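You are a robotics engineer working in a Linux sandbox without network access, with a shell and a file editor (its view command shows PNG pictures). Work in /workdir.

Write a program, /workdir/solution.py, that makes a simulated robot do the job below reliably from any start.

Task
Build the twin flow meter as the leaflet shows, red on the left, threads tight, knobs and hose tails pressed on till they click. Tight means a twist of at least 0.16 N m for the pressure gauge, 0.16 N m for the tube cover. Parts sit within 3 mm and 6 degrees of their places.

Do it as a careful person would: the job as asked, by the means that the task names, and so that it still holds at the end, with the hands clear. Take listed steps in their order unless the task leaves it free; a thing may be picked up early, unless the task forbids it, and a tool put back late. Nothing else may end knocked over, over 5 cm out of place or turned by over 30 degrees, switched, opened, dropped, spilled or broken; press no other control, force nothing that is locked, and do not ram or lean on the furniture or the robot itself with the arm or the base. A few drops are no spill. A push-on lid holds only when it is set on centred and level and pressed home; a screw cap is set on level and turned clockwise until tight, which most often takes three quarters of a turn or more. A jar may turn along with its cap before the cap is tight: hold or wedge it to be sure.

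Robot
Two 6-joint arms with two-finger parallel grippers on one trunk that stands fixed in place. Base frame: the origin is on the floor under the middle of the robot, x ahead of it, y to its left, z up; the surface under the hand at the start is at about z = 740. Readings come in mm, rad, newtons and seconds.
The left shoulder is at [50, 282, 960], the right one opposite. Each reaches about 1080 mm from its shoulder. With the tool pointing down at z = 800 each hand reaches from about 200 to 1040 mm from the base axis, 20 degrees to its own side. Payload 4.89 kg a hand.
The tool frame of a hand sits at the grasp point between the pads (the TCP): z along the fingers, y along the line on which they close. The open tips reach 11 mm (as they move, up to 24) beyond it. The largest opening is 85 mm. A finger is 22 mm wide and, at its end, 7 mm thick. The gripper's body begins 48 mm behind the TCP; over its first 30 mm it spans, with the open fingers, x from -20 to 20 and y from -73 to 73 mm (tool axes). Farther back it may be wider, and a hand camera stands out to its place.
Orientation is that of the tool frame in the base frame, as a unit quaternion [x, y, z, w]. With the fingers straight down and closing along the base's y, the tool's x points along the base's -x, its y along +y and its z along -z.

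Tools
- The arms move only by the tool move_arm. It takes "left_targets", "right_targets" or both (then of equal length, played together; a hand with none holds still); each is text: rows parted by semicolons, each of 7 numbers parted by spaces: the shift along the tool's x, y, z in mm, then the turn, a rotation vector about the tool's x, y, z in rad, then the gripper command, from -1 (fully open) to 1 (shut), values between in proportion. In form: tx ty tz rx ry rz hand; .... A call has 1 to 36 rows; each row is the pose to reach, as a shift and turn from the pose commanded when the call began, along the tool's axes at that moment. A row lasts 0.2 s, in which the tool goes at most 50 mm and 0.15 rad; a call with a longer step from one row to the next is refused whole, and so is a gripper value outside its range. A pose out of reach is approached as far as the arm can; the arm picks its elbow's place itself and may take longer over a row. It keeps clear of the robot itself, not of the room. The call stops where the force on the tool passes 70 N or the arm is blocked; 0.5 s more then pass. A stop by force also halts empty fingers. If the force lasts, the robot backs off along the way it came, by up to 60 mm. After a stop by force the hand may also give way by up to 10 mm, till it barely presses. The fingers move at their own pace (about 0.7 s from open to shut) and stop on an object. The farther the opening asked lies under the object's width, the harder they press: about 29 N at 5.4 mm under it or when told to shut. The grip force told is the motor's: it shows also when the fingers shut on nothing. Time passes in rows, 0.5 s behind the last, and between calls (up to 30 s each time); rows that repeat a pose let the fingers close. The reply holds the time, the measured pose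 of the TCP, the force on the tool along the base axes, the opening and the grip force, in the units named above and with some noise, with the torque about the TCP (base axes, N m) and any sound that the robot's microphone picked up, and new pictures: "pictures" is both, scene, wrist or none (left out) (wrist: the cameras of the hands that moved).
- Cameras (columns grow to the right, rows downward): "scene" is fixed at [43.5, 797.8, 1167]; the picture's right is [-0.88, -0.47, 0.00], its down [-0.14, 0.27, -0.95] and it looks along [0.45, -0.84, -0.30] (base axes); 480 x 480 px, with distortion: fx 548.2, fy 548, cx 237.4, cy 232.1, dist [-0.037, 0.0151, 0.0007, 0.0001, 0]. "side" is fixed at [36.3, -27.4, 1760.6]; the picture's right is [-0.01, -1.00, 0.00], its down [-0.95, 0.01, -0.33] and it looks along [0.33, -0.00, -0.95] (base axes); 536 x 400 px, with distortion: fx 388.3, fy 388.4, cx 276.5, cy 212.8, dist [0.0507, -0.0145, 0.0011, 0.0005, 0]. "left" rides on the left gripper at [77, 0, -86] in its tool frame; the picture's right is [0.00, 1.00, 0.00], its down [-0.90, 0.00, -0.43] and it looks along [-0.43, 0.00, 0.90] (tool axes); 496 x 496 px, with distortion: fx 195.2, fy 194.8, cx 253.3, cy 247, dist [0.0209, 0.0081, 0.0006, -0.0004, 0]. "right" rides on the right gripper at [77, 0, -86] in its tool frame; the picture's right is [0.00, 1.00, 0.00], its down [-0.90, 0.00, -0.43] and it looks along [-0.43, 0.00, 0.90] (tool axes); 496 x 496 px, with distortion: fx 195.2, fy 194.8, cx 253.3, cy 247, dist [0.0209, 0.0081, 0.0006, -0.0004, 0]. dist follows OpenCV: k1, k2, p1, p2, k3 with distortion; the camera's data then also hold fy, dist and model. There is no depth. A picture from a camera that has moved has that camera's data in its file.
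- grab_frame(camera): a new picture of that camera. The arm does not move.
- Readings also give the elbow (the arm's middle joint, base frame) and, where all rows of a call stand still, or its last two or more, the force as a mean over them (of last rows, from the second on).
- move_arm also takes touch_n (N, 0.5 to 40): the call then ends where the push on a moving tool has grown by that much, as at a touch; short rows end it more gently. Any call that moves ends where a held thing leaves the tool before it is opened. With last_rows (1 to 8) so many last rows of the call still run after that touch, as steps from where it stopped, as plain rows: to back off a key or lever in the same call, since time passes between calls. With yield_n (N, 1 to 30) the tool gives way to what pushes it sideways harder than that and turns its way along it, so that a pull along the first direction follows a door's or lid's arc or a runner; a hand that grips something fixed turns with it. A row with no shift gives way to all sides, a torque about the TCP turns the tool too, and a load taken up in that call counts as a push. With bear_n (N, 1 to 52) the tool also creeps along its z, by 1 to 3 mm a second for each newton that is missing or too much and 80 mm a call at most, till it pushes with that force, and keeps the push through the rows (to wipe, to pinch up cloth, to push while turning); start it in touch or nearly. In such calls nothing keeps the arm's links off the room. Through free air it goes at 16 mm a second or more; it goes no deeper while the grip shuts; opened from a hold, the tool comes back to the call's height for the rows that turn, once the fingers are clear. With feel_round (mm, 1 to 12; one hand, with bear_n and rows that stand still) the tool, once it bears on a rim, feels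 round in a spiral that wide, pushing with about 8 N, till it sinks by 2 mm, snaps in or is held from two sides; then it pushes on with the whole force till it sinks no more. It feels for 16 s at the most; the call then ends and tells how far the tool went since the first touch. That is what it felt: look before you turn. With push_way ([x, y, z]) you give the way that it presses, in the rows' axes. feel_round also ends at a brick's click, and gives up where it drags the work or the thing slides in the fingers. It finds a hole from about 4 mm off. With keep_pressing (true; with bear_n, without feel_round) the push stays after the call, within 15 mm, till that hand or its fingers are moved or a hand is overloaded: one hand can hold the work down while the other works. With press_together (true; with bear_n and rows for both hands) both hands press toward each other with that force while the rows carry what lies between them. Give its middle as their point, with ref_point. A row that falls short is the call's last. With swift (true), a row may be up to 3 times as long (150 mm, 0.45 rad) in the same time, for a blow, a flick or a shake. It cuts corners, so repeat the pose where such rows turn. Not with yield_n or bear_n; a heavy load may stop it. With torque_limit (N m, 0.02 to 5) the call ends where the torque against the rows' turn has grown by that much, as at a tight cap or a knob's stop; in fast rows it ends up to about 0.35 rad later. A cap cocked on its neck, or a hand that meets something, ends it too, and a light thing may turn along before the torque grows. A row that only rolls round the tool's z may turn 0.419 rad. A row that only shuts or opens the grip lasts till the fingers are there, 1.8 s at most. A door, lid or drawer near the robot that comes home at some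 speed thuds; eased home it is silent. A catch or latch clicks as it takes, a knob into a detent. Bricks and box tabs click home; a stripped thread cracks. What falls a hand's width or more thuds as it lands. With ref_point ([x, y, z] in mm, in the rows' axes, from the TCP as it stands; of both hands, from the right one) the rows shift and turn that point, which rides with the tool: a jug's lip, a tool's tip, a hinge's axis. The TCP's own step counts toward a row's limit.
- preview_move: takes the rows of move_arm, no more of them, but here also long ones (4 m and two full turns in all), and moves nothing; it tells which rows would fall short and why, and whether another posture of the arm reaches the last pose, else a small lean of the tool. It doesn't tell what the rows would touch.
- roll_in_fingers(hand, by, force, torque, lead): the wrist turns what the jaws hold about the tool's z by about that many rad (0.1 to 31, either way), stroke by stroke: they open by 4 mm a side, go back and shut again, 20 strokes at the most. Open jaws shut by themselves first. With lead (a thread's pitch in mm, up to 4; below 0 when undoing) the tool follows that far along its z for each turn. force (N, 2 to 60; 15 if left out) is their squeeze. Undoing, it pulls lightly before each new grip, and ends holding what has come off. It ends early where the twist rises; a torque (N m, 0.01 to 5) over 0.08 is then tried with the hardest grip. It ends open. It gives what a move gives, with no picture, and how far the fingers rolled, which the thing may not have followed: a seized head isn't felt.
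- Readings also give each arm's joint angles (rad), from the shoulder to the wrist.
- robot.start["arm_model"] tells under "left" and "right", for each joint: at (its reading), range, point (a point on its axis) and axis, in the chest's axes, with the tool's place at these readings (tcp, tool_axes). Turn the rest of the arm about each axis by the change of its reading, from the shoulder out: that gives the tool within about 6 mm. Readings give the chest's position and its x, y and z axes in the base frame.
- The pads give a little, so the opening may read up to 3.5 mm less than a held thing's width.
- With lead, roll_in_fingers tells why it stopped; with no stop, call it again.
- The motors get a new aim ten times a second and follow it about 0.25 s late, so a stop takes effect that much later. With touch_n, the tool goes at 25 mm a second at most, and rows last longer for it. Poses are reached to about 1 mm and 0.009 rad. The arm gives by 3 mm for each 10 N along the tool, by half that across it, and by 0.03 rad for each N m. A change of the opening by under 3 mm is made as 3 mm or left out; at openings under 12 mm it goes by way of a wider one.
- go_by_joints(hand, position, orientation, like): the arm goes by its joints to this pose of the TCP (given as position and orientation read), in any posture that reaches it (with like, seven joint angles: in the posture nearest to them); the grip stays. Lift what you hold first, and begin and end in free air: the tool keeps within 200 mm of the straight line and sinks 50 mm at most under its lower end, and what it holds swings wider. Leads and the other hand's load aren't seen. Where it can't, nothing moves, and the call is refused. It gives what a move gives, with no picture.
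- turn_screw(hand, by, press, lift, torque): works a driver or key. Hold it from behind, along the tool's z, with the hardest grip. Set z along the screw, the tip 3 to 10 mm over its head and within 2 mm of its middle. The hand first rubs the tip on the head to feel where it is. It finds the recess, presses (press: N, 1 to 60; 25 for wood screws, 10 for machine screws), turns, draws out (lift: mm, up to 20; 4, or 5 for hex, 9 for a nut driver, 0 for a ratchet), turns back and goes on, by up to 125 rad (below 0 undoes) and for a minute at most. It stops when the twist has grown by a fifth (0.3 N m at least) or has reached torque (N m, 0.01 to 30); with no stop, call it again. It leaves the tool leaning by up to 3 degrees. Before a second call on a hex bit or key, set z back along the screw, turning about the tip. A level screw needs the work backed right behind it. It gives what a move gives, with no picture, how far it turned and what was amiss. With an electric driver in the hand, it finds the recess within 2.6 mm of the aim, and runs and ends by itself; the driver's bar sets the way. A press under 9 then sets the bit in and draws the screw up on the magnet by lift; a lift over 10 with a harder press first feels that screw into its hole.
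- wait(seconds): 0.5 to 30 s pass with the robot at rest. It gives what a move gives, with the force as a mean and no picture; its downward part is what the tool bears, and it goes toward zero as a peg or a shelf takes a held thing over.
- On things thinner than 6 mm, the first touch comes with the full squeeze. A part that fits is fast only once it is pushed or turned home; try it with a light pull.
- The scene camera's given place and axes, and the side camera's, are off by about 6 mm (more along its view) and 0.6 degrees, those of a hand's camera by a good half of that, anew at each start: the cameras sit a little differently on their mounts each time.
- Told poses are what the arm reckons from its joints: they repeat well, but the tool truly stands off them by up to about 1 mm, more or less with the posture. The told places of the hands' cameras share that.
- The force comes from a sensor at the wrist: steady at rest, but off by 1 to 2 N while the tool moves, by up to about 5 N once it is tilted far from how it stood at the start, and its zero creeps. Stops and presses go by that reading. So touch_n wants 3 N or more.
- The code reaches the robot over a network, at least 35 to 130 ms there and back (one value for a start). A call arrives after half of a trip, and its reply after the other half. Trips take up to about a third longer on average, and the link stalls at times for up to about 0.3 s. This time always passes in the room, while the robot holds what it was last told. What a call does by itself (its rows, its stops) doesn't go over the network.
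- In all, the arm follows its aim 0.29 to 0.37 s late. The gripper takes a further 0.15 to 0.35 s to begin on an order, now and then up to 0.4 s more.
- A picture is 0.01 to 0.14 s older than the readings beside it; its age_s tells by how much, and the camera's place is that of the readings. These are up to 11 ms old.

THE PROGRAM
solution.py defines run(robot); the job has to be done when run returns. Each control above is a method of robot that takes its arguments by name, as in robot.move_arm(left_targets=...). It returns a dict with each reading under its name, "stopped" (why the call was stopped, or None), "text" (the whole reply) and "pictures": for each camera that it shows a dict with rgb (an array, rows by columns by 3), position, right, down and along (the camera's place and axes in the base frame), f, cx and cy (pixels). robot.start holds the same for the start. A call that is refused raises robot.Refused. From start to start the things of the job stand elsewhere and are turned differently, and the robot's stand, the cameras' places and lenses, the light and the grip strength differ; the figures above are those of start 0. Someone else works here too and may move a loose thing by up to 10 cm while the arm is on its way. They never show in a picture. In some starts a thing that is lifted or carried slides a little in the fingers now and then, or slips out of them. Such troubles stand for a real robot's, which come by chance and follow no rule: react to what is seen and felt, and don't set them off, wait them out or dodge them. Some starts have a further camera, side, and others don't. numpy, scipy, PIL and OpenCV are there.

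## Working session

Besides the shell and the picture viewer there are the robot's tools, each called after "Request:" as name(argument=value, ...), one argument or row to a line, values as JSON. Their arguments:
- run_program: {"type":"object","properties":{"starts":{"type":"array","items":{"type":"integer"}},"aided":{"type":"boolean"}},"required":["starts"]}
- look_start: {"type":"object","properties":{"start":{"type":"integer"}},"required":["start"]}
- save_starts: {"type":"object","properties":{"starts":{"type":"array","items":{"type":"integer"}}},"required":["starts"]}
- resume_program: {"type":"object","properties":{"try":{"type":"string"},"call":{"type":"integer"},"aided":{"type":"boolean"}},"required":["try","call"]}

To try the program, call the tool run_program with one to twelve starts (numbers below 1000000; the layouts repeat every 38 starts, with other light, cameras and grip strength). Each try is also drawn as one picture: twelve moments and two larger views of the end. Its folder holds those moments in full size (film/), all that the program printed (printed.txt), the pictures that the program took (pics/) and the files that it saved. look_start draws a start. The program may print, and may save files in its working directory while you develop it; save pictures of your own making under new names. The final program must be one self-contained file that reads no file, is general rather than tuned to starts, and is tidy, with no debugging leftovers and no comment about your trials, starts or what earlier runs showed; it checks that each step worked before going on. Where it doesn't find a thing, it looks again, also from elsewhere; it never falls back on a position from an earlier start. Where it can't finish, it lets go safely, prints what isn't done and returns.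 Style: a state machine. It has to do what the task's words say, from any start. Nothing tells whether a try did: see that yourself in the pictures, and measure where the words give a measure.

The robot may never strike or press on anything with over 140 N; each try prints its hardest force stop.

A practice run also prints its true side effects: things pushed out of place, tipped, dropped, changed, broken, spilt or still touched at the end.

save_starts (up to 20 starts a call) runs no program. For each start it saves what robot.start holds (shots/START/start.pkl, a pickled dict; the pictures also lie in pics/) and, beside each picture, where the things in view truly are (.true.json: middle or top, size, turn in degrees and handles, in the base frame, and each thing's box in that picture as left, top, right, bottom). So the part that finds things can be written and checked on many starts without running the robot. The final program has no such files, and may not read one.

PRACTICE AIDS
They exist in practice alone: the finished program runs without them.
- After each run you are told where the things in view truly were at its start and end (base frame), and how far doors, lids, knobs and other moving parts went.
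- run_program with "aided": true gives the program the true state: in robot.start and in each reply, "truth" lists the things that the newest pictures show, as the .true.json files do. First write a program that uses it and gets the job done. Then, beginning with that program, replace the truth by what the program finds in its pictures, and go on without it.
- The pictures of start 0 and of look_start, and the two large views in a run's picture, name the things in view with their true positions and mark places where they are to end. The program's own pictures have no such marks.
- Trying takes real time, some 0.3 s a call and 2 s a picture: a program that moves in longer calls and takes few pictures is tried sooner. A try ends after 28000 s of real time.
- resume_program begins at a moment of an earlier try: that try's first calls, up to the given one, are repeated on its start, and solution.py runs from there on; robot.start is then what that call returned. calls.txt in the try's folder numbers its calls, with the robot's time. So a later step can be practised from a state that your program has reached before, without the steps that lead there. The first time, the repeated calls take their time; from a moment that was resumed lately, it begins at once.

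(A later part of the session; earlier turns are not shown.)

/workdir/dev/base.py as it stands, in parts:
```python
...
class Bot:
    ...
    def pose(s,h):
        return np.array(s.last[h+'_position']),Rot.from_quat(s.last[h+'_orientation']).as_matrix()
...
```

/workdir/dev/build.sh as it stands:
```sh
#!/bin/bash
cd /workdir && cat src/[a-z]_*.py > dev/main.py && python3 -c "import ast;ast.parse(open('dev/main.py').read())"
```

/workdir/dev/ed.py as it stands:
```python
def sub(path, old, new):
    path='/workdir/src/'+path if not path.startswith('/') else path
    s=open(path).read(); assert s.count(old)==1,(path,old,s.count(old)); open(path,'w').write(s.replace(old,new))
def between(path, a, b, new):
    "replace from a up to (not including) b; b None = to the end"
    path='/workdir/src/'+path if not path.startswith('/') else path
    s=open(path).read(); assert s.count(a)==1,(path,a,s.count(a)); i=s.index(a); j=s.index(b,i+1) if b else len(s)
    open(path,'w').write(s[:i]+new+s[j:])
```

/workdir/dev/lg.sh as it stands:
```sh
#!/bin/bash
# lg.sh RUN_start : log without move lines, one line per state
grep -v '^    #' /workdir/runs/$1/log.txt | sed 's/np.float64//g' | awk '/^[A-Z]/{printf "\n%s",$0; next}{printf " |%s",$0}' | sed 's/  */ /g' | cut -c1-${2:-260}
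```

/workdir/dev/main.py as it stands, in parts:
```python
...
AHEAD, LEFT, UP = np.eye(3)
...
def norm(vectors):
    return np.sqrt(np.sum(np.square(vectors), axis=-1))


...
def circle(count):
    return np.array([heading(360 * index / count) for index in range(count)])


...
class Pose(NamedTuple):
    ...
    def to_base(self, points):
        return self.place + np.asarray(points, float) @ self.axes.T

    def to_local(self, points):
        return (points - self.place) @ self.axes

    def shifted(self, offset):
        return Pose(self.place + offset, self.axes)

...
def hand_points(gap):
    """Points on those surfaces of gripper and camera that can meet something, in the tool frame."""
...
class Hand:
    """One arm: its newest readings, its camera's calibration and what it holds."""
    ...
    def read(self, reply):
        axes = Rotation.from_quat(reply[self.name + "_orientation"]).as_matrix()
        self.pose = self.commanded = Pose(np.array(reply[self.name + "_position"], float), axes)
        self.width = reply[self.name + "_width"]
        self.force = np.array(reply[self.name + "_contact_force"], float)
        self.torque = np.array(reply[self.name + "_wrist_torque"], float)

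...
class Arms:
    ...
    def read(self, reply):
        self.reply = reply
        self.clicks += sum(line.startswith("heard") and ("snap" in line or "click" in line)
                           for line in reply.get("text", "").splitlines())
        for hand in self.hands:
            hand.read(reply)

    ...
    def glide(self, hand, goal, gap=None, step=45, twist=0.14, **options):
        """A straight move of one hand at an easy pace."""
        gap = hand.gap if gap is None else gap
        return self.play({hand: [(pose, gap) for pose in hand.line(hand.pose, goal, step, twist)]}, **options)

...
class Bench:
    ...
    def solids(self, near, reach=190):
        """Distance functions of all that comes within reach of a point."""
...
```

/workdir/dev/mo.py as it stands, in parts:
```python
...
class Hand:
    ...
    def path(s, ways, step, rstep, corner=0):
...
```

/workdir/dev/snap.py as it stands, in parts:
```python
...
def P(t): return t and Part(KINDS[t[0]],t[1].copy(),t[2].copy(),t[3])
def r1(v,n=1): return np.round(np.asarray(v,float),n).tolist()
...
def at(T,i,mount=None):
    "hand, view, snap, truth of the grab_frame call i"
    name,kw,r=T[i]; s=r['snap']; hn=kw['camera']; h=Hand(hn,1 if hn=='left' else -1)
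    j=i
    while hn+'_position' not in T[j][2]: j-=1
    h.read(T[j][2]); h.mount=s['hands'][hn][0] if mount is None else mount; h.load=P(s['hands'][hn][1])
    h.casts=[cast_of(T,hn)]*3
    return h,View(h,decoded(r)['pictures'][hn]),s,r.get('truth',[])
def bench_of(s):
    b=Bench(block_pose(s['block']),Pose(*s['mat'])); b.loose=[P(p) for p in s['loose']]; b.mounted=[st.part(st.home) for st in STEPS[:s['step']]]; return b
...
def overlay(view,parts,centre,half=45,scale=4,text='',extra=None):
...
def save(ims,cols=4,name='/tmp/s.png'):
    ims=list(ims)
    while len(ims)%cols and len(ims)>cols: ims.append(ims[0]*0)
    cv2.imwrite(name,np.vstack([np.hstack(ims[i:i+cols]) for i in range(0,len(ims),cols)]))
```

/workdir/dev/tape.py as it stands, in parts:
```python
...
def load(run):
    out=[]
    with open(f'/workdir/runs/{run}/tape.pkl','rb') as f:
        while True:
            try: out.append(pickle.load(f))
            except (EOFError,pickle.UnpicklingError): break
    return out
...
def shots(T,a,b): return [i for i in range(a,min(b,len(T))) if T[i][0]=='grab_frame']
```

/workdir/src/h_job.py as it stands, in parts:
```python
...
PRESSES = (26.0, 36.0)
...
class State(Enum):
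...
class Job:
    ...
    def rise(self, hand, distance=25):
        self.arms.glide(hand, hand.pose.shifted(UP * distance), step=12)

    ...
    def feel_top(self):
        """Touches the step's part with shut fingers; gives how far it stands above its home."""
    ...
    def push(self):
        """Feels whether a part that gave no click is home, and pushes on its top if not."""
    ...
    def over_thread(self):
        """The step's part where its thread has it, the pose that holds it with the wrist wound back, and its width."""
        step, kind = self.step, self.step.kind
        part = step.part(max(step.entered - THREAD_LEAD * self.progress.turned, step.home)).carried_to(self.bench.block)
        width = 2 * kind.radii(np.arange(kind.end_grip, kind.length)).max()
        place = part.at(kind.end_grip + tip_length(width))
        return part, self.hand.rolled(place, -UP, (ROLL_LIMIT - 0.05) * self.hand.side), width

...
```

Request:
run_program(
  starts=[1,3,6,10,13,17,21,26],
  aided=true,
)

```text
start 1: the program ran to its end; ended at 712 s after 526 calls; force stops 0; side effects: none; picture: runs/022_start1/film.png
truly, at the start (base frame, mm): sintered filter middle [279.0, 148.0, 749.0], turned -150.0 degrees; flow tube middle [498.0, 210.0, 792.0], turned -90.0 degrees; red float middle [295.0, 55.0, 759.0], turned -91.0 degrees; flow tube middle [498.0, -10.0, 792.0], turned -90.0 degrees; green float middle [457.0, 405.0, 759.0], turned -134.0 degrees; pressure gauge middle [498.0, 47.0, 771.0], turned -42.0 degrees; tube cover middle [490.0, 275.0, 801.0], turned -90.0 degrees; red valve knob middle [276.0, 18.0, 755.0], turned 178.0 degrees; hose tail middle [376.0, 256.0, 758.0], turned 51.0 degrees; tube cover middle [490.0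, -75.0, 801.0], turned -90.0 degrees; green valve knob middle [273.0, 208.0, 754.0], turned -138.0 degrees; hose tail middle [398.0, -48.0, 758.0], turned 112.0 degrees; wire liner middle [490.0, 430.0, 794.0], turned -90.0 degrees; push-on nozzle middle [480.0, 360.0, 780.0], turned -90.0 degrees; heavy contact tip middle [415.0, 410.0, 769.0], turned -90.0 degrees; torch leaflet middle [642.0, 535.0, 873.0], turned -90.0 degrees
truly, at the end (base frame, mm): sintered filter middle [389.0, 99.0, 795.0], turned -151.0 degrees; flow tube middle [393.0, 165.0, 828.0], turned -109.0 degrees; red float middle [394.0, 165.0, 817.0], turned -77.0 degrees; flow tube middle [392.0, 33.0, 828.0], turned -64.0 degrees; green float middle [391.0, 34.0, 817.0], turned -175.0 degrees; pressure gauge middle [389.0, 99.0, 827.0], turned -35.0 degrees; tube cover middle [393.0, 165.0, 838.0], turned -95.0 degrees; red valve knob middle [341.0, 145.0, 803.0], turned 177.0 degrees; hose tail middle [342.0, 188.0, 811.0], turned 135.0 degrees; tube cover middle [392.0, 33.0, 838.0], turned -66.0 degrees; green valve knob middle [341.0, 55.0, 803.0], turned 153.0 degrees; hose tail middle [340.0, 12.0, 812.0], turned -108.0 degrees; wire liner middle [490.0, 430.0, 794.0], turned -90.0 degrees; retaining knob middle [373.0, -357.0, 836.0], turned -90.0 degrees; torch leaflet middle [642.0, 535.0, 873.0], turned -90.0 degrees; push-on nozzle middle [480.0, 360.0, 780.0], turned -90.0 degrees
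truly, parts that move: light wall switch turns from -8 (shut) to 8 (open) degrees: 8 at the start, 8 to 8 on the way, 8 at the end; room light switch turns from -8 (shut) to 8 (open) degrees: 8 at the start, 8 to 8 on the way, 8 at the end
seat: harness let go
seat: harness let go
The flow meter is built.

start 3: the program ran to its end; ended at 855 s after 661 calls; force stops 0; side effects: fm gauge on the floor; picture: runs/022_start3/film.png
truly, at the start (base frame, mm): sintered filter middle [357.0, 161.0, 759.0], turned 100.0 degrees; flow tube middle [498.0, 110.0, 792.0], turned -90.0 degrees; red float middle [287.0, -188.0, 759.0], turned -169.0 degrees; flow tube middle [498.0, -110.0, 792.0], turned -90.0 degrees; green float middle [361.0, 224.0, 749.0], turned 102.0 degrees; pressure gauge middle [495.0, -50.0, 771.0], turned 137.0 degrees; tube cover middle [433.0, 189.0, 768.0], turned 134.0 degrees; red valve knob middle [352.0, -187.0, 759.0], turned -133.0 degrees; hose tail middle [519.0, 181.0, 758.0], turned 87.0 degrees; tube cover middle [447.0, -174.0, 769.0], turned -125.0 degrees; green valve knob middle [302.0, 162.0, 759.0], turned 179.0 degrees; hose tail middle [391.0, -135.0, 758.0], turned 169.0 degrees; room light switch middle [736.0, 320.0, 1148.0], turned to 8.0 degrees (shut -8.0, open 8.0); torch leaflet middle [642.0, 435.0, 873.0], turned -90.0 degrees; light wall switch middle [736.0, 120.0, 1148.0], turned to 8.0 degrees (shut -8.0, open 8.0); wire liner middle [490.0, 330.0, 794.0], turned -90.0 degrees
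truly, at the end (base frame, mm): sintered filter middle [391.0, -1.0, 795.0], turned 101.0 degrees; flow tube middle [394.0, -66.0, 828.0], turned -106.0 degrees; red float middle [395.0, 65.0, 817.0], turned -133.0 degrees; flow tube middle [394.0, 65.0, 828.0], turned -74.0 degrees; green float middle [394.0, -65.0, 817.0], turned 58.0 degrees; pressure gauge middle [-92.0, 1398.0, 25.0], turned 98.0 degrees; tube cover middle [394.0, 66.0, 838.0], turned 138.0 degrees; red valve knob middle [342.0, 45.0, 803.0], turned -148.0 degrees; hose tail middle [343.0, -88.0, 812.0], turned -115.0 degrees; tube cover middle [394.0, -66.0, 838.0], turned -95.0 degrees; green valve knob middle [342.0, -45.0, 803.0], turned 176.0 degrees; hose tail middle [342.0, 88.0, 811.0], turned -103.0 degrees; retaining knob middle [373.0, -457.0, 836.0], turned -90.0 degrees; retaining knob middle [373.0, -373.0, 836.0], turned -90.0 degrees; wire drive leaflet middle [642.0, -435.0, 873.0], turned -90.0 degrees; torch leaflet middle [642.0, 435.0, 873.0], turned -90.0 degrees
truly, parts that move: room light switch turns from -8 (shut) to 8 (open) degrees: 8 at the start, 8 to 8 on the way, 8 at the end; light wall switch turns from -8 (shut) to 8 (open) degrees: 8 at the start, 8 to 8 on the way, 8 at the end
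inspect: the green knob is not where it was
set_down: harness let go
seat: harness let go
check: the gauge is not in its seat
choose: found no gauge that can be taken
choose: found no gauge that can be taken
The flow meter is built.

start 6: the program ran to its end; ended at 1014 s after 765 calls; force stops 0; side effects: none; picture: runs/022_start6/film.png
truly, at the start (base frame, mm): sintered filter middle [388.0, -262.0, 759.0], turned -164.0 degrees; flow tube middle [448.0, 10.0, 792.0], turned -90.0 degrees; red float middle [221.0, -76.0, 749.0], turned -135.0 degrees; flow tube middle [448.0, -210.0, 792.0], turned -90.0 degrees; green float middle [332.0, 118.0, 749.0], turned -157.0 degrees; pressure gauge middle [427.0, -84.0, 768.0], turned 15.0 degrees; tube cover middle [268.0, 164.0, 769.0], turned 44.0 degrees; red valve knob middle [224.0, -189.0, 754.0], turned 82.0 degrees; hose tail middle [402.0, 63.0, 758.0], turned 100.0 degrees; tube cover middle [304.0, -275.0, 769.0], turned -43.0 degrees; green valve knob middle [314.0, 49.0, 759.0], turned 134.0 degrees; hose tail middle [434.0, -319.0, 754.0], turned -16.0 degrees; light wall switch middle [686.0, 20.0, 1148.0], turned to 8.0 degrees (shut -8.0, open 8.0); room light switch middle [686.0, 220.0, 1148.0], turned to 8.0 degrees (shut -8.0, open 8.0); flow meter leaflet middle [592.0, -100.0, 873.0], turned -90.0 degrees; wire drive leaflet middle [592.0, -535.0, 873.0], turned -90.0 degrees
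truly, at the end (base frame, mm): flow tube middle [344.0, -33.0, 828.0], turned -90.0 degrees; red float middle [345.0, -32.0, 817.0], turned -115.0 degrees; flow tube middle [345.0, -165.0, 828.0], turned -82.0 degrees; green float middle [346.0, -166.0, 817.0], turned 138.0 degrees; pressure gauge middle [340.0, -99.0, 827.0], turned -18.0 degrees; tube cover middle [344.0, -33.0, 838.0], turned 114.0 degrees; red valve knob middle [292.0, -54.0, 803.0], turned 115.0 degrees; hose tail middle [293.0, -187.0, 812.0], turned 98.0 degrees; tube cover middle [344.0, -165.0, 838.0], turned 84.0 degrees; green valve knob middle [292.0, -144.0, 803.0], turned 173.0 degrees; hose tail middle [292.0, -12.0, 812.0], turned -149.0 degrees; retaining knob middle [323.0, -473.0, 836.0], turned -90.0 degrees; torch neck middle [400.0, 450.0, 805.0], turned -90.0 degrees; neck sleeve middle [445.0, 510.0, 784.0], turned -90.0 degrees; rusty drive roll middle [323.0, -473.0, 815.0], turned -90.0 degrees; retaining knob middle [323.0, -557.0, 836.0], turned -90.0 degrees
truly, parts that move: light wall switch turns from -8 (shut) to 8 (open) degrees: 8 at the start, 8 to 8 on the way, 8 at the end; room light switch turns from -8 (shut) to 8 (open) degrees: 8 at the start, 8 to 8 on the way, 8 at the end
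seat: harness let go
seat: harness let go
seat: harness let go
pick: the fingers met something on the way in
pick: the fingers met something on the way in
pick: the fingers met something on the way in
hand_over: harness let go
The flow meter is built.

start 10: the program ran to its end; ended at 1006 s after 731 calls; force stops 0; side effects: none; picture: runs/022_start10/film.png
truly, at the start (base frame, mm): sintered filter middle [278.0, 6.0, 749.0], turned -28.0 degrees; flow tube middle [498.0, 160.0, 792.0], turned -90.0 degrees; red float middle [510.0, -167.0, 745.0], turned -2.0 degrees; flow tube middle [498.0, -60.0, 792.0], turned -90.0 degrees; green float middle [265.0, 45.0, 745.0], turned 92.0 degrees; pressure gauge middle [495.0, 50.0, 775.0], turned -90.0 degrees; tube cover middle [349.0, 204.0, 769.0], turned -38.0 degrees; red valve knob middle [323.0, -92.0, 759.0], turned -179.0 degrees; hose tail middle [422.0, 267.0, 754.0], turned -170.0 degrees; tube cover middle [385.0, -142.0, 769.0], turned 0.0 degrees; green valve knob middle [287.0, 287.0, 759.0], turned -123.0 degrees; hose tail middle [430.0, -93.0, 775.0], turned -90.0 degrees; room light switch middle [736.0, 370.0, 1148.0], turned to 8.0 degrees (shut -8.0, open 8.0); light wall switch middle [736.0, 170.0, 1148.0], turned to 8.0 degrees (shut -8.0, open 8.0); wire drive leaflet middle [642.0, -385.0, 873.0], turned -90.0 degrees; torch leaflet middle [642.0, 485.0, 873.0], turned -90.0 degrees
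truly, at the end (base frame, mm): flow tube middle [395.0, 115.0, 828.0], turned -104.0 degrees; red float middle [394.0, 115.0, 817.0], turned 23.0 degrees; flow tube middle [395.0, -17.0, 828.0], turned -74.0 degrees; green float middle [395.0, -17.0, 817.0], turned -11.0 degrees; pressure gauge middle [391.0, 50.0, 827.0], turned -75.0 degrees; tube cover middle [395.0, 116.0, 838.0], turned 129.0 degrees; red valve knob middle [343.0, 95.0, 803.0], turned -163.0 degrees; hose tail middle [343.0, -39.0, 812.0], turned -166.0 degrees; tube cover middle [395.0, -16.0, 838.0], turned 68.0 degrees; green valve knob middle [343.0, 5.0, 803.0], turned -154.0 degrees; hose tail middle [343.0, 138.0, 812.0], turned -63.0 degrees; retaining knob middle [373.0, -407.0, 836.0], turned -90.0 degrees; wire liner middle [490.0, 380.0, 794.0], turned -90.0 degrees; torch leaflet middle [642.0, 485.0, 873.0], turned -90.0 degrees; burnt drive roll middle [373.0, -407.0, 815.0], turned -90.0 degrees; wire drive leaflet middle [642.0, -385.0, 873.0], turned -90.0 degrees
truly, parts that move: room light switch turns from -8 (shut) to 8 (open) degrees: 8 at the start, 8 to 8 on the way, 8 at the end; light wall switch turns from -8 (shut) to 8 (open) degrees: 8 at the start, 8 to 8 on the way, 8 at the end
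seat: harness let go
check: the right hose tail is not in its seat
seat: harness let go
check: the right green float is not in its seat
seat: harness let go
check: the right tube cover is not in its seat
The flow meter is built.

start 13: the program ran to its end; ended at 844 s after 623 calls; force stops 0; side effects: none; picture: runs/022_start13/film.png
truly, at the start (base frame, mm): sintered filter middle [473.0, -163.0, 759.0], turned -176.0 degrees; flow tube middle [548.0, 110.0, 792.0], turned -90.0 degrees; red float middle [429.0, -146.0, 759.0], turned 141.0 degrees; flow tube middle [548.0, -110.0, 792.0], turned -90.0 degrees; green float middle [477.0, 275.0, 759.0], turned -169.0 degrees; pressure gauge middle [545.0, 0.0, 775.0], turned -90.0 degrees; tube cover middle [540.0, 175.0, 801.0], turned -90.0 degrees; red valve knob middle [373.0, -162.0, 759.0], turned -118.0 degrees; hose tail middle [447.0, 193.0, 758.0], turned -69.0 degrees; tube cover middle [564.0, -259.0, 768.0], turned 6.0 degrees; green valve knob middle [371.0, 185.0, 759.0], turned 75.0 degrees; hose tail middle [532.0, -52.0, 758.0], turned -72.0 degrees; retaining knob middle [423.0, -373.0, 836.0], turned -90.0 degrees; retaining knob middle [423.0, -457.0, 836.0], turned -90.0 degrees; rusty drive roll middle [423.0, -373.0, 815.0], turned -90.0 degrees; burnt drive roll middle [423.0, -457.0, 815.0], turned -90.0 degrees
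truly, at the end (base frame, mm): sintered filter middle [441.0, 1.0, 795.0], turned -170.0 degrees; flow tube middle [444.0, -63.0, 828.0], turned -105.0 degrees; red float middle [444.0, 68.0, 817.0], turned 133.0 degrees; flow tube middle [444.0, 68.0, 828.0], turned -72.0 degrees; green float middle [445.0, -64.0, 817.0], turned 140.0 degrees; pressure gauge middle [440.0, 2.0, 827.0], turned -80.0 degrees; tube cover middle [444.0, 68.0, 838.0], turned -95.0 degrees; red valve knob middle [392.0, 47.0, 803.0], turned -118.0 degrees; hose tail middle [392.0, -86.0, 811.0], turned -134.0 degrees; tube cover middle [444.0, -64.0, 838.0], turned 79.0 degrees; green valve knob middle [392.0, -43.0, 804.0], turned 45.0 degrees; hose tail middle [392.0, 90.0, 811.0], turned -93.0 degrees; retaining knob middle [423.0, -457.0, 836.0], turned -90.0 degrees; retaining knob middle [423.0, -373.0, 836.0], turned -90.0 degrees; torch leaflet middle [692.0, 435.0, 873.0], turned -90.0 degrees; wire drive leaflet middle [692.0, -435.0, 873.0], turned -90.0 degrees
seat: harness let go
check: the left hose tail is not in its seat
seat: harness let go
seat: the left tube cover did not go in
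hand_over: harness let go
The flow meter is built.

start 17: the program ran to its end; ended at 800 s after 604 calls; force stops 0; side effects: none; picture: runs/022_start17/film.png
truly, at the start (base frame, mm): sintered filter middle [438.0, -203.0, 759.0], turned 48.0 degrees; flow tube middle [598.0, 60.0, 792.0], turned -90.0 degrees; red float middle [511.0, -216.0, 759.0], turned 12.0 degrees; flow tube middle [598.0, -160.0, 792.0], turned -90.0 degrees; green float middle [615.0, 181.0, 759.0], turned -58.0 degrees; pressure gauge middle [588.0, -91.0, 771.0], turned 96.0 degrees; tube cover middle [530.0, 166.0, 769.0], turned -89.0 degrees; red valve knob middle [391.0, -115.0, 759.0], turned -154.0 degrees; hose tail middle [530.0, 93.0, 775.0], turned -90.0 degrees; tube cover middle [590.0, -225.0, 801.0], turned -90.0 degrees; green valve knob middle [365.0, 57.0, 753.0], turned 81.0 degrees; hose tail middle [563.0, -158.0, 758.0], turned 56.0 degrees; wire drive leaflet middle [742.0, -485.0, 873.0], turned -90.0 degrees; retaining knob middle [473.0, -423.0, 836.0], turned -90.0 degrees; rusty drive roll middle [473.0, -423.0, 815.0], turned -90.0 degrees; retaining knob middle [473.0, -507.0, 836.0], turned -90.0 degrees
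truly, at the end (base frame, mm): sintered filter middle [489.0, -50.0, 795.0], turned 55.0 degrees; flow tube middle [493.0, -115.0, 828.0], turned -127.0 degrees; red float middle [495.0, 15.0, 817.0], turned 29.0 degrees; flow tube middle [495.0, 16.0, 828.0], turned -71.0 degrees; green float middle [492.0, -115.0, 817.0], turned -108.0 degrees; pressure gauge middle [490.0, -50.0, 827.0], turned 118.0 degrees; tube cover middle [493.0, -116.0, 838.0], turned 98.0 degrees; red valve knob middle [443.0, -4.0, 803.0], turned -155.0 degrees; hose tail middle [443.0, 39.0, 812.0], turned -105.0 degrees; tube cover middle [495.0, 16.0, 838.0], turned -62.0 degrees; green valve knob middle [442.0, -94.0, 804.0], turned -114.0 degrees; hose tail middle [441.0, -137.0, 812.0], turned -121.0 degrees; retaining knob middle [473.0, -423.0, 836.0], turned -90.0 degrees; retaining knob middle [473.0, -507.0, 836.0], turned -90.0 degrees; wire drive leaflet middle [742.0, -485.0, 873.0], turned -90.0 degrees; rusty drive roll middle [473.0, -423.0, 815.0], turned -90.0 degrees
truly, parts that move: light wall switch turns from -8 (shut) to 8 (open) degrees: 8 at the start, 8 to 8 on the way, 8 at the end
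seat: harness let go
check: the right flow tube is not in its seat
seat: harness let go
The flow meter is built.

start 21: the program ran to its end; ended at 881 s after 655 calls; force stops 0; side effects: none; picture: runs/022_start21/film.png
truly, at the start (base frame, mm): sintered filter middle [274.0, -205.0, 749.0], turned 176.0 degrees; flow tube middle [498.0, 10.0, 792.0], turned -90.0 degrees; red float middle [412.0, -244.0, 759.0], turned -133.0 degrees; flow tube middle [498.0, -210.0, 792.0], turned -90.0 degrees; green float middle [296.0, -33.0, 759.0], turned -17.0 degrees; pressure gauge middle [319.0, 56.0, 771.0], turned -165.0 degrees; tube cover middle [490.0, 75.0, 801.0], turned -90.0 degrees; red valve knob middle [337.0, -264.0, 759.0], turned -90.0 degrees; hose tail middle [392.0, 64.0, 758.0], turned 117.0 degrees; tube cover middle [490.0, -275.0, 801.0], turned -90.0 degrees; green valve knob middle [322.0, 120.0, 755.0], turned -126.0 degrees; hose tail middle [475.0, -138.0, 758.0], turned 8.0 degrees; light wall switch middle [736.0, 20.0, 1148.0], turned to 8.0 degrees (shut -8.0, open 8.0); room light switch middle [736.0, 220.0, 1148.0], turned to 8.0 degrees (shut -8.0, open 8.0); retaining knob middle [373.0, -473.0, 836.0], turned -90.0 degrees; flow meter leaflet middle [642.0, -100.0, 873.0], turned -90.0 degrees
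truly, at the end (base frame, mm): sintered filter middle [390.0, -100.0, 795.0], turned -178.0 degrees; flow tube middle [394.0, -34.0, 828.0], turned -90.0 degrees; red float middle [393.0, -34.0, 817.0], turned -126.0 degrees; flow tube middle [394.0, -165.0, 828.0], turned -60.0 degrees; green float middle [395.0, -166.0, 817.0], turned -45.0 degrees; pressure gauge middle [390.0, -100.0, 827.0], turned -171.0 degrees; tube cover middle [394.0, -166.0, 838.0], turned -113.0 degrees; red valve knob middle [343.0, -55.0, 803.0], turned -106.0 degrees; hose tail middle [342.0, -188.0, 811.0], turned -15.0 degrees; tube cover middle [395.0, -34.0, 838.0], turned -51.0 degrees; green valve knob middle [342.0, -145.0, 804.0], turned -120.0 degrees; hose tail middle [343.0, -12.0, 811.0], turned -122.0 degrees; retaining knob middle [373.0, -473.0, 836.0], turned -90.0 degrees; torch neck middle [450.0, 450.0, 805.0], turned -90.0 degrees; neck sleeve middle [495.0, 510.0, 784.0], turned -90.0 degrees; rusty drive roll middle [373.0, -473.0, 815.0], turned -90.0 degrees
truly, parts that move: light wall switch turns from -8 (shut) to 8 (open) degrees: 8 at the start, 8 to 8 on the way, 8 at the end; room light switch turns from -8 (shut) to 8 (open) degrees: 8 at the start, 8 to 8 on the way, 8 at the end
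hand_over: harness let go
set_down: harness let go
seat: harness let go
check: the right flow tube is not in its seat
seat: harness let go
The flow meter is built.

start 26: the program ran to its end; ended at 795 s after 588 calls; force stops 0; side effects: none; picture: runs/022_start26/film.png
truly, at the start (base frame, mm): sintered filter middle [355.0, 107.0, 759.0], turned 140.0 degrees; flow tube middle [448.0, 60.0, 792.0], turned -90.0 degrees; red float middle [242.0, -130.0, 759.0], turned -34.0 degrees; flow tube middle [448.0, -160.0, 792.0], turned -90.0 degrees; green float middle [439.0, 3.0, 759.0], turned -97.0 degrees; pressure gauge middle [445.0, -50.0, 775.0], turned -90.0 degrees; tube cover middle [440.0, 125.0, 801.0], turned -90.0 degrees; red valve knob middle [387.0, -251.0, 759.0], turned -175.0 degrees; hose tail middle [291.0, 134.0, 758.0], turned 6.0 degrees; tube cover middle [440.0, -225.0, 801.0], turned -90.0 degrees; green valve knob middle [223.0, 138.0, 754.0], turned 52.0 degrees; hose tail middle [349.0, -195.0, 758.0], turned 174.0 degrees; light wall switch middle [686.0, 70.0, 1148.0], turned to 8.0 degrees (shut -8.0, open 8.0); wire drive leaflet middle [592.0, -485.0, 873.0], turned -90.0 degrees; flow meter leaflet middle [592.0, -50.0, 873.0], turned -90.0 degrees; push-on nozzle middle [430.0, 210.0, 780.0], turned -90.0 degrees
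truly, at the end (base frame, mm): sintered filter middle [340.0, -51.0, 795.0], turned 104.0 degrees; flow tube middle [345.0, 16.0, 828.0], turned -90.0 degrees; red float middle [344.0, 16.0, 817.0], turned -53.0 degrees; flow tube middle [344.0, -116.0, 828.0], turned -74.0 degrees; green float middle [345.0, -115.0, 817.0], turned -60.0 degrees; pressure gauge middle [340.0, -50.0, 827.0], turned -81.0 degrees; tube cover middle [344.0, -116.0, 838.0], turned -112.0 degrees; red valve knob middle [293.0, -5.0, 804.0], turned -132.0 degrees; hose tail middle [292.0, 38.0, 811.0], turned 121.0 degrees; tube cover middle [344.0, 16.0, 838.0], turned -50.0 degrees; green valve knob middle [292.0, -95.0, 804.0], turned 41.0 degrees; hose tail middle [292.0, -138.0, 812.0], turned -75.0 degrees; retaining knob middle [323.0, -423.0, 836.0], turned -90.0 degrees; retaining knob middle [323.0, -507.0, 836.0], turned -90.0 degrees; wire drive leaflet middle [592.0, -485.0, 873.0], turned -90.0 degrees; rusty drive roll middle [323.0, -423.0, 815.0], turned -90.0 degrees
truly, parts that move: light wall switch turns from -8 (shut) to 8 (open) degrees: 8 at the start, 8 to 8 on the way, 8 at the end
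hand_over: harness let go
pick: the fingers did not shut on the hose tail
inspect: the filter is not where it was
The flow meter is built.
```

```bash
cd /workdir; for s in 1 3 6 10 13 17 21 26; do echo "== $s"; awk '/^PUSH/{p=1;print substr($0,1,30);next} /^[A-Z]/{p=0} p&&/touch_n/{print substr($0,1,170)}' runs/022_start$s/log.txt | sed 's/the force on the tool.*//; s/stopped in row/st/; s/(.* hand)//' | tr -s ' ' | tr '\n' ' ' | sed 's/PUSH/\nPUSH/g' | cut -c1-260; echo; done | grep -v '^$'
```

```text
== 1
PUSH right hose tail #176 t246  #178 250.8 l11 [342.2, 13.2, 858.7] w0.0 F[-1.0, 1.0, 1.0] Tz0.01 {'touch_n': 4.0} st 11 : touch 
== 3
PUSH right hose tail #282 t341  #284 345.2 l11 [341.0, -89.1, 859.1] w0.0 F[0.0, 0.0, 1.0] Tz0.02 {'touch_n': 4.0} st 11 : touch 
== 6
PUSH left hose tail #208 t267   #210 271.5 l11 [292.3, -12.3, 859.1] w0.0 F[0.0, 0.0, 2.0] Tz-0.02 {'touch_n': 4.0} st 11 : touch 
PUSH right hose tail #246 t321  #248 325.8 r11 [292.0, -185.8, 858.7] w0.0 F[-0.0, -0.0, 1.0] Tz-0.03 {'touch_n': 4.0} st 11 : touch 
== 10
PUSH left hose tail #118 t153   #120 158.8 r10 [343.8, 136.9, 859.1] w0.0 F[0.0, -0.0, 1.0] Tz0.04 {'touch_n': 4.0} st 10 : touch 
PUSH right hose tail #274 t363  #276 367.6 r10 [343.5, -37.2, 859.0] w0.0 F[0.0, -1.0, 1.0] Tz0.01 {'touch_n': 4.0} st 10 : touch 
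== 13
PUSH right green knob #91 t114  #93 118.7 l10 [391.1, -44.2, 836.7] w0.0 F[-0.0, -0.0, 0.0] Tz-0.01 {'touch_n': 4.0} st 10 : touch 
== 17
PUSH right green knob #121 t15  #123 160.2 l11 [442.3, -95.6, 837.7] w0.0 F[-0.0, -0.0, 1.0] Tz0.01 {'touch_n': 4.0} st 11 : touch 
PUSH left hose tail #150 t196   #152 200.8 l11 [442.2, 38.1, 859.6] w0.0 F[-0.0, 0.0, 1.0] Tz0.00 {'touch_n': 4.0} st 11 : touch 
PUSH right hose tail #206 t293  #208 297.4 l10 [442.7, -138.3, 859.8] w0.0 F[0.0, 0.0, 1.0] Tz0.00 {'touch_n': 4.0} st 10 : touch 
== 21
PUSH right green knob #94 t131  #96 135.4 l11 [343.0, -145.4, 837.4] w0.0 F[0.0, -0.0, 1.0] Tz0.00 {'touch_n': 4.0} st 11 : touch 
== 26
PUSH left red knob #67 t93 pic  #69 98.5 r10 [294.5, -4.8, 837.8] w0.0 F[0.0, -0.0, 2.0] Tz0.01 {'touch_n': 4.0} st 10 : touch 
PUSH right green knob #96 t132  #98 137.2 l11 [292.7, -95.4, 837.2] w0.0 F[0.0, -0.0, 1.0] Tz-0.01 {'touch_n': 4.0} st 11 : touch 
PUSH right hose tail #287 t373  #289 377.9 l10 [292.1, -138.9, 859.3] w0.0 F[0.0, 0.0, 1.0] Tz-0.03 {'touch_n': 4.0} st 10 : touch 
```

```bash
cd /workdir; bash dev/lg.sh 022_start6 200 | grep -B3 -A3 "fingers met" | cut -c1-200; echo; bash dev/lg.sh 022_start26 300 | grep -B4 -A7 "did not shut" | cut -c1-330; echo;  grep -B16 "did not go in" runs/022_start13/log.txt | cut -c1-170
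```

```text
CHECK left flow tube #465 t614 pic131 right | block [320.7, -98.3, 0.5] q0.92 | seated True err[0.4, 0.8, -0.1] lean 0/0
CHOOSE right flow tube #467 t616 pic132 right | chose right PASS_ON c32 tilt13 w18+10 [139.0, -106.0, -16.0]
INSPECT right flow tube #468 t616 pic132 right | seen q0.69 err[0.6, 2.0, -0.5] lean 72/73 PASS_ON c34 tilt18 w18+10
PICK right flow tube #477 t622 pic135 right | TROUBLE the fingers met something on the way in
RECOVER right flow tube #479 t626 pic135 right
CHOOSE right flow tube #482 t631 pic135 right | chose right PASS_ON c36 tilt23 w18+10 [140.0, -105.0, -15.0]
INSPECT right flow tube #483 t631 pic135 right | seen q0.70 err[0.8, 1.9, -0.3] lean 71/73 PASS_ON c36 tilt24 w18+10
PICK right flow tube #492 t636 pic138 right | TROUBLE the fingers met something on the way in
RECOVER right flow tube #494 t640 pic138 right
CHOOSE right flow tube #497 t646 pic138 right | chose left PASS_ON c36 tilt19 w18+10 [140.0, -105.0, -15.0]
INSPECT right flow tube #499 t648 pic138 left | seen q0.69 err[0.2, 0.5, -0.3] lean 72/72 PASS_ON c33 tilt18 w18+10
PICK right flow tube #508 t654 pic141 left | TROUBLE the fingers met something on the way in
RECOVER right flow tube #510 t658 pic141 left
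CHOOSE right flow tube #513 t663 pic141 left | chose left PASS_ON c35 tilt24 w18+10 [141.0, -106.0, -15.0]
INSPECT right flow tube #514 t663 pic141 left | seen q0.71 err[0.2, 0.5, -0.5] lean 71/71 PASS_ON c36 tilt24 w18+10

SURVEY right hose tail #158 t214 pic44 right
MAP right hose tail #191 t233 pic66 right | block [321.6, -50.2, 786.0, 0.1] found [('gauge', [124.0, 0.0, -11.0], 0, 0.69), ('tube cover', [119.0, 175.0, 16.0], 0, 0.37), ('tube cover', [120.0, -175.0, 16.0], 0, 0.34), ('flow tube', [127.0, 110.0, 7.0], 0, 0.65), ('flow tube', [128.0, -109.0, 7.0],
CHOOSE right hose tail #191 t233 pic66 right | chose right MOVE c87 tilt27 w10+10 [171.0, -83.0, -30.0]
INSPECT right hose tail #193 t254 pic66 right | seen q0.77 err[1.8, -0.6, 0.6] lean 110/112 MOVE c86 tilt28 w10+10
PICK right hose tail #202 t260 pic69 right | TROUBLE the fingers did not shut on the hose tail
RECOVER right hose tail #206 t267 pic69 right
FIND_BLOCK right hose tail #209 t272 pic69 right
SURVEY right hose tail #212 t274 pic71 right
MAP right hose tail #236 t290 pic87 right | block [321.5, -50.1, 786.0, 0.3] found [('gauge', [125.0, 1.0, -11.0], 0, 0.68), ('tube cover', [121.0, -174.0, 16.0], 0, 0.36), ('tube cover', [119.0, 175.0, 16.0], 0, 0.33), ('flow tube', [127.0, -110.0, 7.0], 0, 0.64), ('flow tube', [127.0, 110.0, 7.0],
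CHOOSE right hose tail #236 t290 pic87 right | chose right MOVE c87 tilt0 w46+10 [172.0, -80.0, -31.0]
INSPECT right hose tail #238 t308 pic87 right | seen q0.77 err[1.9, -0.2, 1.2] lean 88/90 MOVE c100 tilt2 w46+10
PICK right hose tail #247 t315 pic90 right

    #464 589.0 l1 [539.8, 175.5, 898.3] w46.5 F[-2.0, 0.0, 0.0] Tz-0.02 
    #465 592.0 l11 [538.1, 175.2, 847.1] w46.5 F[-0.0, 0.0, 0.0] Tz-0.02 {'touch_n': 4.0}
    #466 593.5 l1 [538.0, 175.2, 847.1] w35.2 F[-1.0, 1.0, 1.0] Tz-0.02 
    #467 594.9 l3 [537.7, 175.3, 876.8] w35.2 F[-1.0, 0.0, -1.0] Tz-0.04 
SEAT left tube cover #467 t595 pic131 left
    #469 598.0 l11 [444.0, 66.3, 980.7] w35.2 F[-1.0, -0.0, -0.0] Tz-0.02 
  block [419.3, 0.3, -0.6] q0.91
  load err[-0.7, 0.6, 2.7] lean 0/1
    #471 599.2 l1 [443.0, 66.6, 975.3] w35.2 F[-1.0, 0.0, 0.0] Tz-0.02 
    #472 603.0 l15 [443.7, 68.0, 905.0] w35.2 F[-1.0, 0.0, 0.0] Tz-0.01 {'touch_n': 4.0}
  block [419.1, 0.3, -0.6] q0.84
  load err[-0.9, 0.6, 6.0] lean 0/0
    #474 604.1 l1 [443.1, 66.3, 899.7] w35.2 F[-1.0, 0.0, 0.0] Tz-0.01 
    #475 605.6 l7 [443.5, 67.0, 894.0] w35.2 F[0.0, 4.0, 1.0] Tz-0.02 {'touch_n': 4.0} stopped in row 5 (left hand): touch
    #476 607.0 l5 [443.5, 67.1, 894.0] w35.2 F[-0.0, 1.0, 1.0] Tz0.00 {'touch_n': 8.0} stopped in row 4 (left hand): touch
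    #477 613.2 l2 [443.4, 67.3, 893.9] w35.2 F[1.0, 1.0, 0.0] Tz-0.06 {'bear_n': 8, 'feel_round': 4} the left tool went since the first touch: [-0.1, 0.4, 0.0] stopped in
  TROUBLE the left tube cover did not go in
```

```bash
cd /workdir; export OMP_NUM_THREADS=1 OPENBLAS_NUM_THREADS=1
python3 - <<'E'
import sys; sys.path.insert(0,'dev')
from ed import *
between('h_job.py','    def push(self):','    def over_thread(','''    def push(self):
        """Pushes on the top of a part that has given no click. If it gives none again, it must be home already."""
        hand, clicks = self.hand, self.arms.clicks
        proud = self.feel_top()
        self.arms.glide(hand, hand.pose.shifted(-UP * 28), step=2, touch_n=PRESSES[-1])
        self.progress.fastened = self.arms.clicks > clicks or proud < 1.5
        self.rise(hand, 35)
        return State.CHECK

''')
E
grep -A3 "^PICK right flow tube" runs/022_start6/log.txt | cut -c1-150; python3 - <<'E'
import sys; sys.path.insert(0,'dev')
from snap import *
T=load('022_start6'); ims=[]
for i in shots(T,468,478)+shots(T,514,526):
    h,v,s,tr=at(T,i); p=P(s['part']); ims.append(overlay(v,[p],p.middle,90,2,str(i)))
save(ims,3)
E
grep -h "^PRESS" -A2 runs/022_start1/log.txt | grep touch_n | cut -c1-180
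```

```text
PICK right flow tube #477 t622 pic135 right
    #478 623.6 r1 [490.3, -200.7, 819.8] w28.1 F[1.0, 1.0, 1.0] Tz0.04 
    #479 625.7 r8 [482.6, -200.6, 796.1] w28.1 F[0.0, 1.0, 1.0] Tz-0.01 {'touch_n': 4.0} stopped in row 8 (right hand): touch
  TROUBLE the fingers met something on the way in
--
PICK right flow tube #492 t636 pic138 right
    #493 637.5 r1 [488.1, -186.4, 817.5] w28.1 F[-1.0, 0.0, 2.0] Tz0.02 
    #494 640.0 r8 [479.3, -196.0, 787.8] w28.1 F[-2.0, 0.0, 1.0] Tz0.05 {'touch_n': 4.0} stopped in row 8 (right hand): touch
  TROUBLE the fingers met something on the way in
--
PICK right flow tube #508 t654 pic141 left
    #509 655.6 l1 [490.4, -202.5, 819.2] w28.1 F[0.0, -1.0, -0.0] Tz-0.07 
    #510 657.8 l8 [481.9, -203.4, 793.6] w28.1 F[0.0, -0.0, -1.0] Tz-0.07 {'touch_n': 4.0} stopped in row 8 (left hand): touch
  TROUBLE the fingers met something on the way in
--
PICK right flow tube #523 t668 pic144 left
    #524 669.9 l1 [488.5, -188.1, 817.5] w28.1 F[0.0, -1.0, -1.0] Tz-0.07 
    #525 672.2 l8 [478.0, -198.7, 784.1] w28.1 F[0.0, -0.0, -1.0] Tz-0.06 {'touch_n': 4.0}
    #526 673.8 l1 [478.0, -198.8, 783.7] w17.7 F[0.0, -0.0, -1.0] Tz-0.07 
    #63 90.7 r14 [342.2, 145.0, 809.7] w26.7 F[0.0, 0.0, 2.0] Tz0.01 {'touch_n': 26.0} heard: snap stopped in row 14 (right hand): touch
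    #88 121.2 r14 [343.4, 52.7, 818.8] w26.5 F[-0.0, 2.0, -2.0] Tz-0.03 {'touch_n': 26.0} heard: snap stopped in row 10 (right hand): touch
    #121 170.5 r14 [342.5, 188.7, 836.2] w7.1 F[0.0, -0.0, 0.0] Tz-0.01 {'touch_n': 26.0} heard: snap stopped in row 10 (right hand): touch
```

View /tmp/s.png

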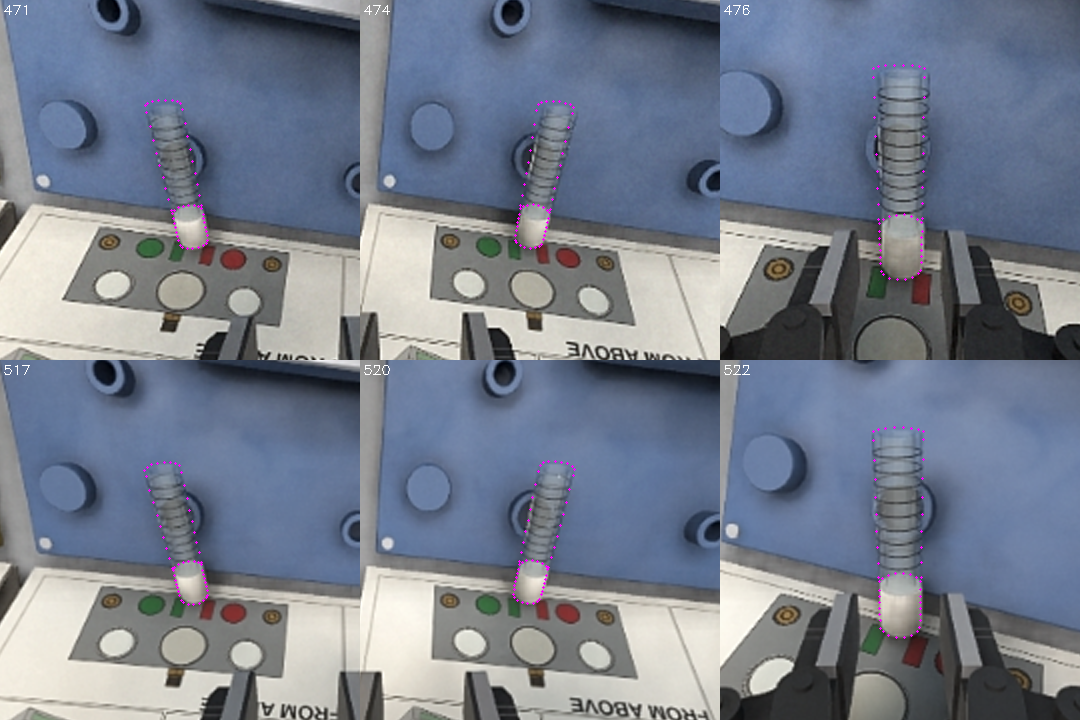

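```bash
cd /workdir; export OMP_NUM_THREADS=1 OPENBLAS_NUM_THREADS=1; bash dev/build.sh; python3 - <<'E'
import sys; sys.path.insert(0,'dev')
from snap import *
T=load('022_start6')
print(T[479][2]['text'][:900])
for i,hn in ((479,'right'),(494,'right'),(510,'left'),(525,'left')):
    j=max(shots(T,0,i)); s=T[j][2]['snap']; b=bench_of(s); h=Hand(hn,1 if hn=='left' else -1); h.read(T[i][2]); h0=Hand(hn,h.side); h0.read(T[i-1][2])
    row=np.array(T[i][1][hn+'_targets'].split(';')[-1].split(),float); goal=Pose(h0.pose.to_base(row[:3]),h.pose.axes)
    print(i,'short %.1f'%norm(goal.place-h.pose.place),'z',r1(h.pose.axes[:,2],2),'x',r1(h.pose.axes[:,0],2),'mat',r1(b.mat.to_local(h.pose.place)))
    for pose in (h.pose,goal):
        pts=pose.to_base(hand_points(28)); d=[(round(float(s_(pts).min()),1),k,r1(hand_points(28)[s_(pts).argmin()],0)) for k,s_ in enumerate(b.solids(pose.place))]; print('   ',sorted(d)[:4])
    print('   ',[t for t in T[j][2]['truth'] if 'flow meter leaflet' in t['name']][0]['centre'],r1(b.mat.place))
E
```

```text
time_s: 625.7
left_position: [448.7, 598.8, 1001.6]
left_orientation: [-0.003, 1.0, 0.003, 0.001]
left_contact_force: [0.3, 0.5, 0.0]
left_wrist_torque: [-0.02, 0.04, -0.01]
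left_width: 85.3
left_grip_force: 0.1
left_joint angles: [-0.749, -0.147, 0.0, 2.073, 1.932, 1.573, -0.744]
left_elbow: [20.0, 373.0, 1380.1]
right_position: [482.6, -200.6, 796.1]
right_orientation: [-0.065, 0.985, -0.011, -0.158]
right_contact_force: [0.5, 0.7, 1.4]
right_wrist_torque: [-0.05, -0.03, -0.01]
right_width: 28.1
right_grip_force: 0.0
right_joint angles: [0.185, 0.421, 0.0, 1.986, 2.089, 1.555, 0.051]
right_elbow: [229.1, -381.0, 1347.9]
right joints allow a turn about the tool's z of: [2.967, -2.967]
chest position: [0.1, -0.1, 960.0]
chest axes: [[1.0, 0.0, -0.0001], [0.0, 1.0, 0.0], [0.0001, 0.0, 1.0]]
stopped in row 8 (right hand): the force on the tool changed by as much as was asked; the commanded
479 short 12.0 z [-0.31, -0.04, -0.95] x [-0.94, -0.12, 0.31] mat [122.2, -101.2, 46.7]
    [(5.5, 15, [-11.0, -14.0, 24.0]), (12.9, 0, [-56.0, -19.0, -77.0]), (13.6, 6, [11.0, -14.0, 24.0]), (20.5, 2, [-11.0, 22.0, 24.0])]
    [(4.0, 6, [11.0, -14.0, 24.0]), (4.4, 15, [8.0, -14.0, 18.0]), (9.3, 2, [-11.0, 22.0, 24.0]), (9.7, 0, [-56.0, -19.0, -77.0])]
    [592.0, -100.0, 873.0] [360.4, -99.4, 749.4]
494 short 3.9 z [-0.28, -0.3, -0.91] x [-0.94, -0.12, 0.33] mat [118.9, -96.6, 38.4]
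    [(4.4, 15, [11.0, 14.0, 24.0]), (7.7, 2, [-11.0, 22.0, 24.0]), (8.7, 6, [11.0, 14.0, 24.0]), (12.3, 0, [-56.0, -19.0, -77.0])]
    [(4.1, 2, [-11.0, 22.0, 24.0]), (4.8, 16, [8.0, 14.0, 18.0]), (6.9, 6, [11.0, -14.0, 24.0]), (11.3, 0, [-56.0, -19.0, -77.0])]
    [592.0, -100.0, 873.0] [360.4, -99.4, 749.4]
510 short 9.0 z [-0.31, -0.04, -0.95] x [-0.94, -0.11, 0.31] mat [121.5, -104.0, 44.2]
    [(3.8, 15, [-11.0, 14.0, 24.0]), (11.7, 6, [11.0, -14.0, 24.0]), (12.2, 0, [-56.0, -19.0, -77.0]), (18.0, 2, [-11.0, 22.0, 24.0])]
    [(3.4, 15, [-8.0, 14.0, 18.0]), (5.2, 6, [11.0, -14.0, 24.0]), (9.5, 0, [-56.0, -19.0, -77.0]), (9.5, 2, [-11.0, 22.0, 24.0])]
    [592.0, -100.0, 873.0] [360.4, -99.4, 749.4]
525 short 0.4 z [-0.28, -0.29, -0.91] x [-0.94, -0.12, 0.32] mat [117.6, -99.3, 34.7]
    [(4.0, 2, [-11.0, 22.0, 24.0]), (4.9, 16, [11.0, 14.0, 18.0]), (6.0, 6, [11.0, 14.0, 24.0]), (11.2, 0, [-56.0, -19.0, -77.0])]
    [(4.0, 2, [-11.0, 22.0, 24.0]), (4.9, 16, [-11.0, -14.0, 18.0]), (6.3, 6, [11.0, 14.0, 24.0]), (10.9, 0, [-56.0, -19.0, -77.0])]
    [592.0, -100.0, 873.0] [360.4, -99.4, 749.4]
```

```bash
cd /workdir; python3 - <<'E'
import cv2,json,numpy as np
ims=[]
for cam in ('scene','left'):
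    im=cv2.imread(f'shots/0/pics/000_{cam}.png'); import glob
    j=json.load(open(f'shots/0/pics/000_{cam}.json'))
    R=np.array([j['right'],j['down'],j['along']]); C=np.array(j['position'])
    im=cv2.resize(im,None,fx=1.5,fy=1.5,interpolation=cv2.INTER_CUBIC)
    def pr(p):
        l=R@(np.array(p,float)-C); x,y=l[:2]/l[2]; r2=x*x+y*y; g=1+j['dist'][0]*r2+j['dist'][1]*r2*r2
        return tuple(int(v) for v in (1.5*(x*g*j['f']+j['cx']),1.5*(y*g*j['fy']+j['cy'])))
    for yc in (-50,385):
        q=[(360+135.5,yc-210,740),(360+135.5,yc+210,740),(360+328.5,yc+210,1005),(360+328.5,yc-210,1005)]
        for a,b in zip(q,q[1:]+q[:1]):
            for t in np.linspace(0,1,30): cv2.circle(im,pr(np.array(a)*(1-t)+np.array(b)*t),1,(255,0,255),-1)
    ims.append(im[:720,:720])
cv2.imwrite('/tmp/s.png',np.hstack(ims))
E
```

```text
(no output)
```

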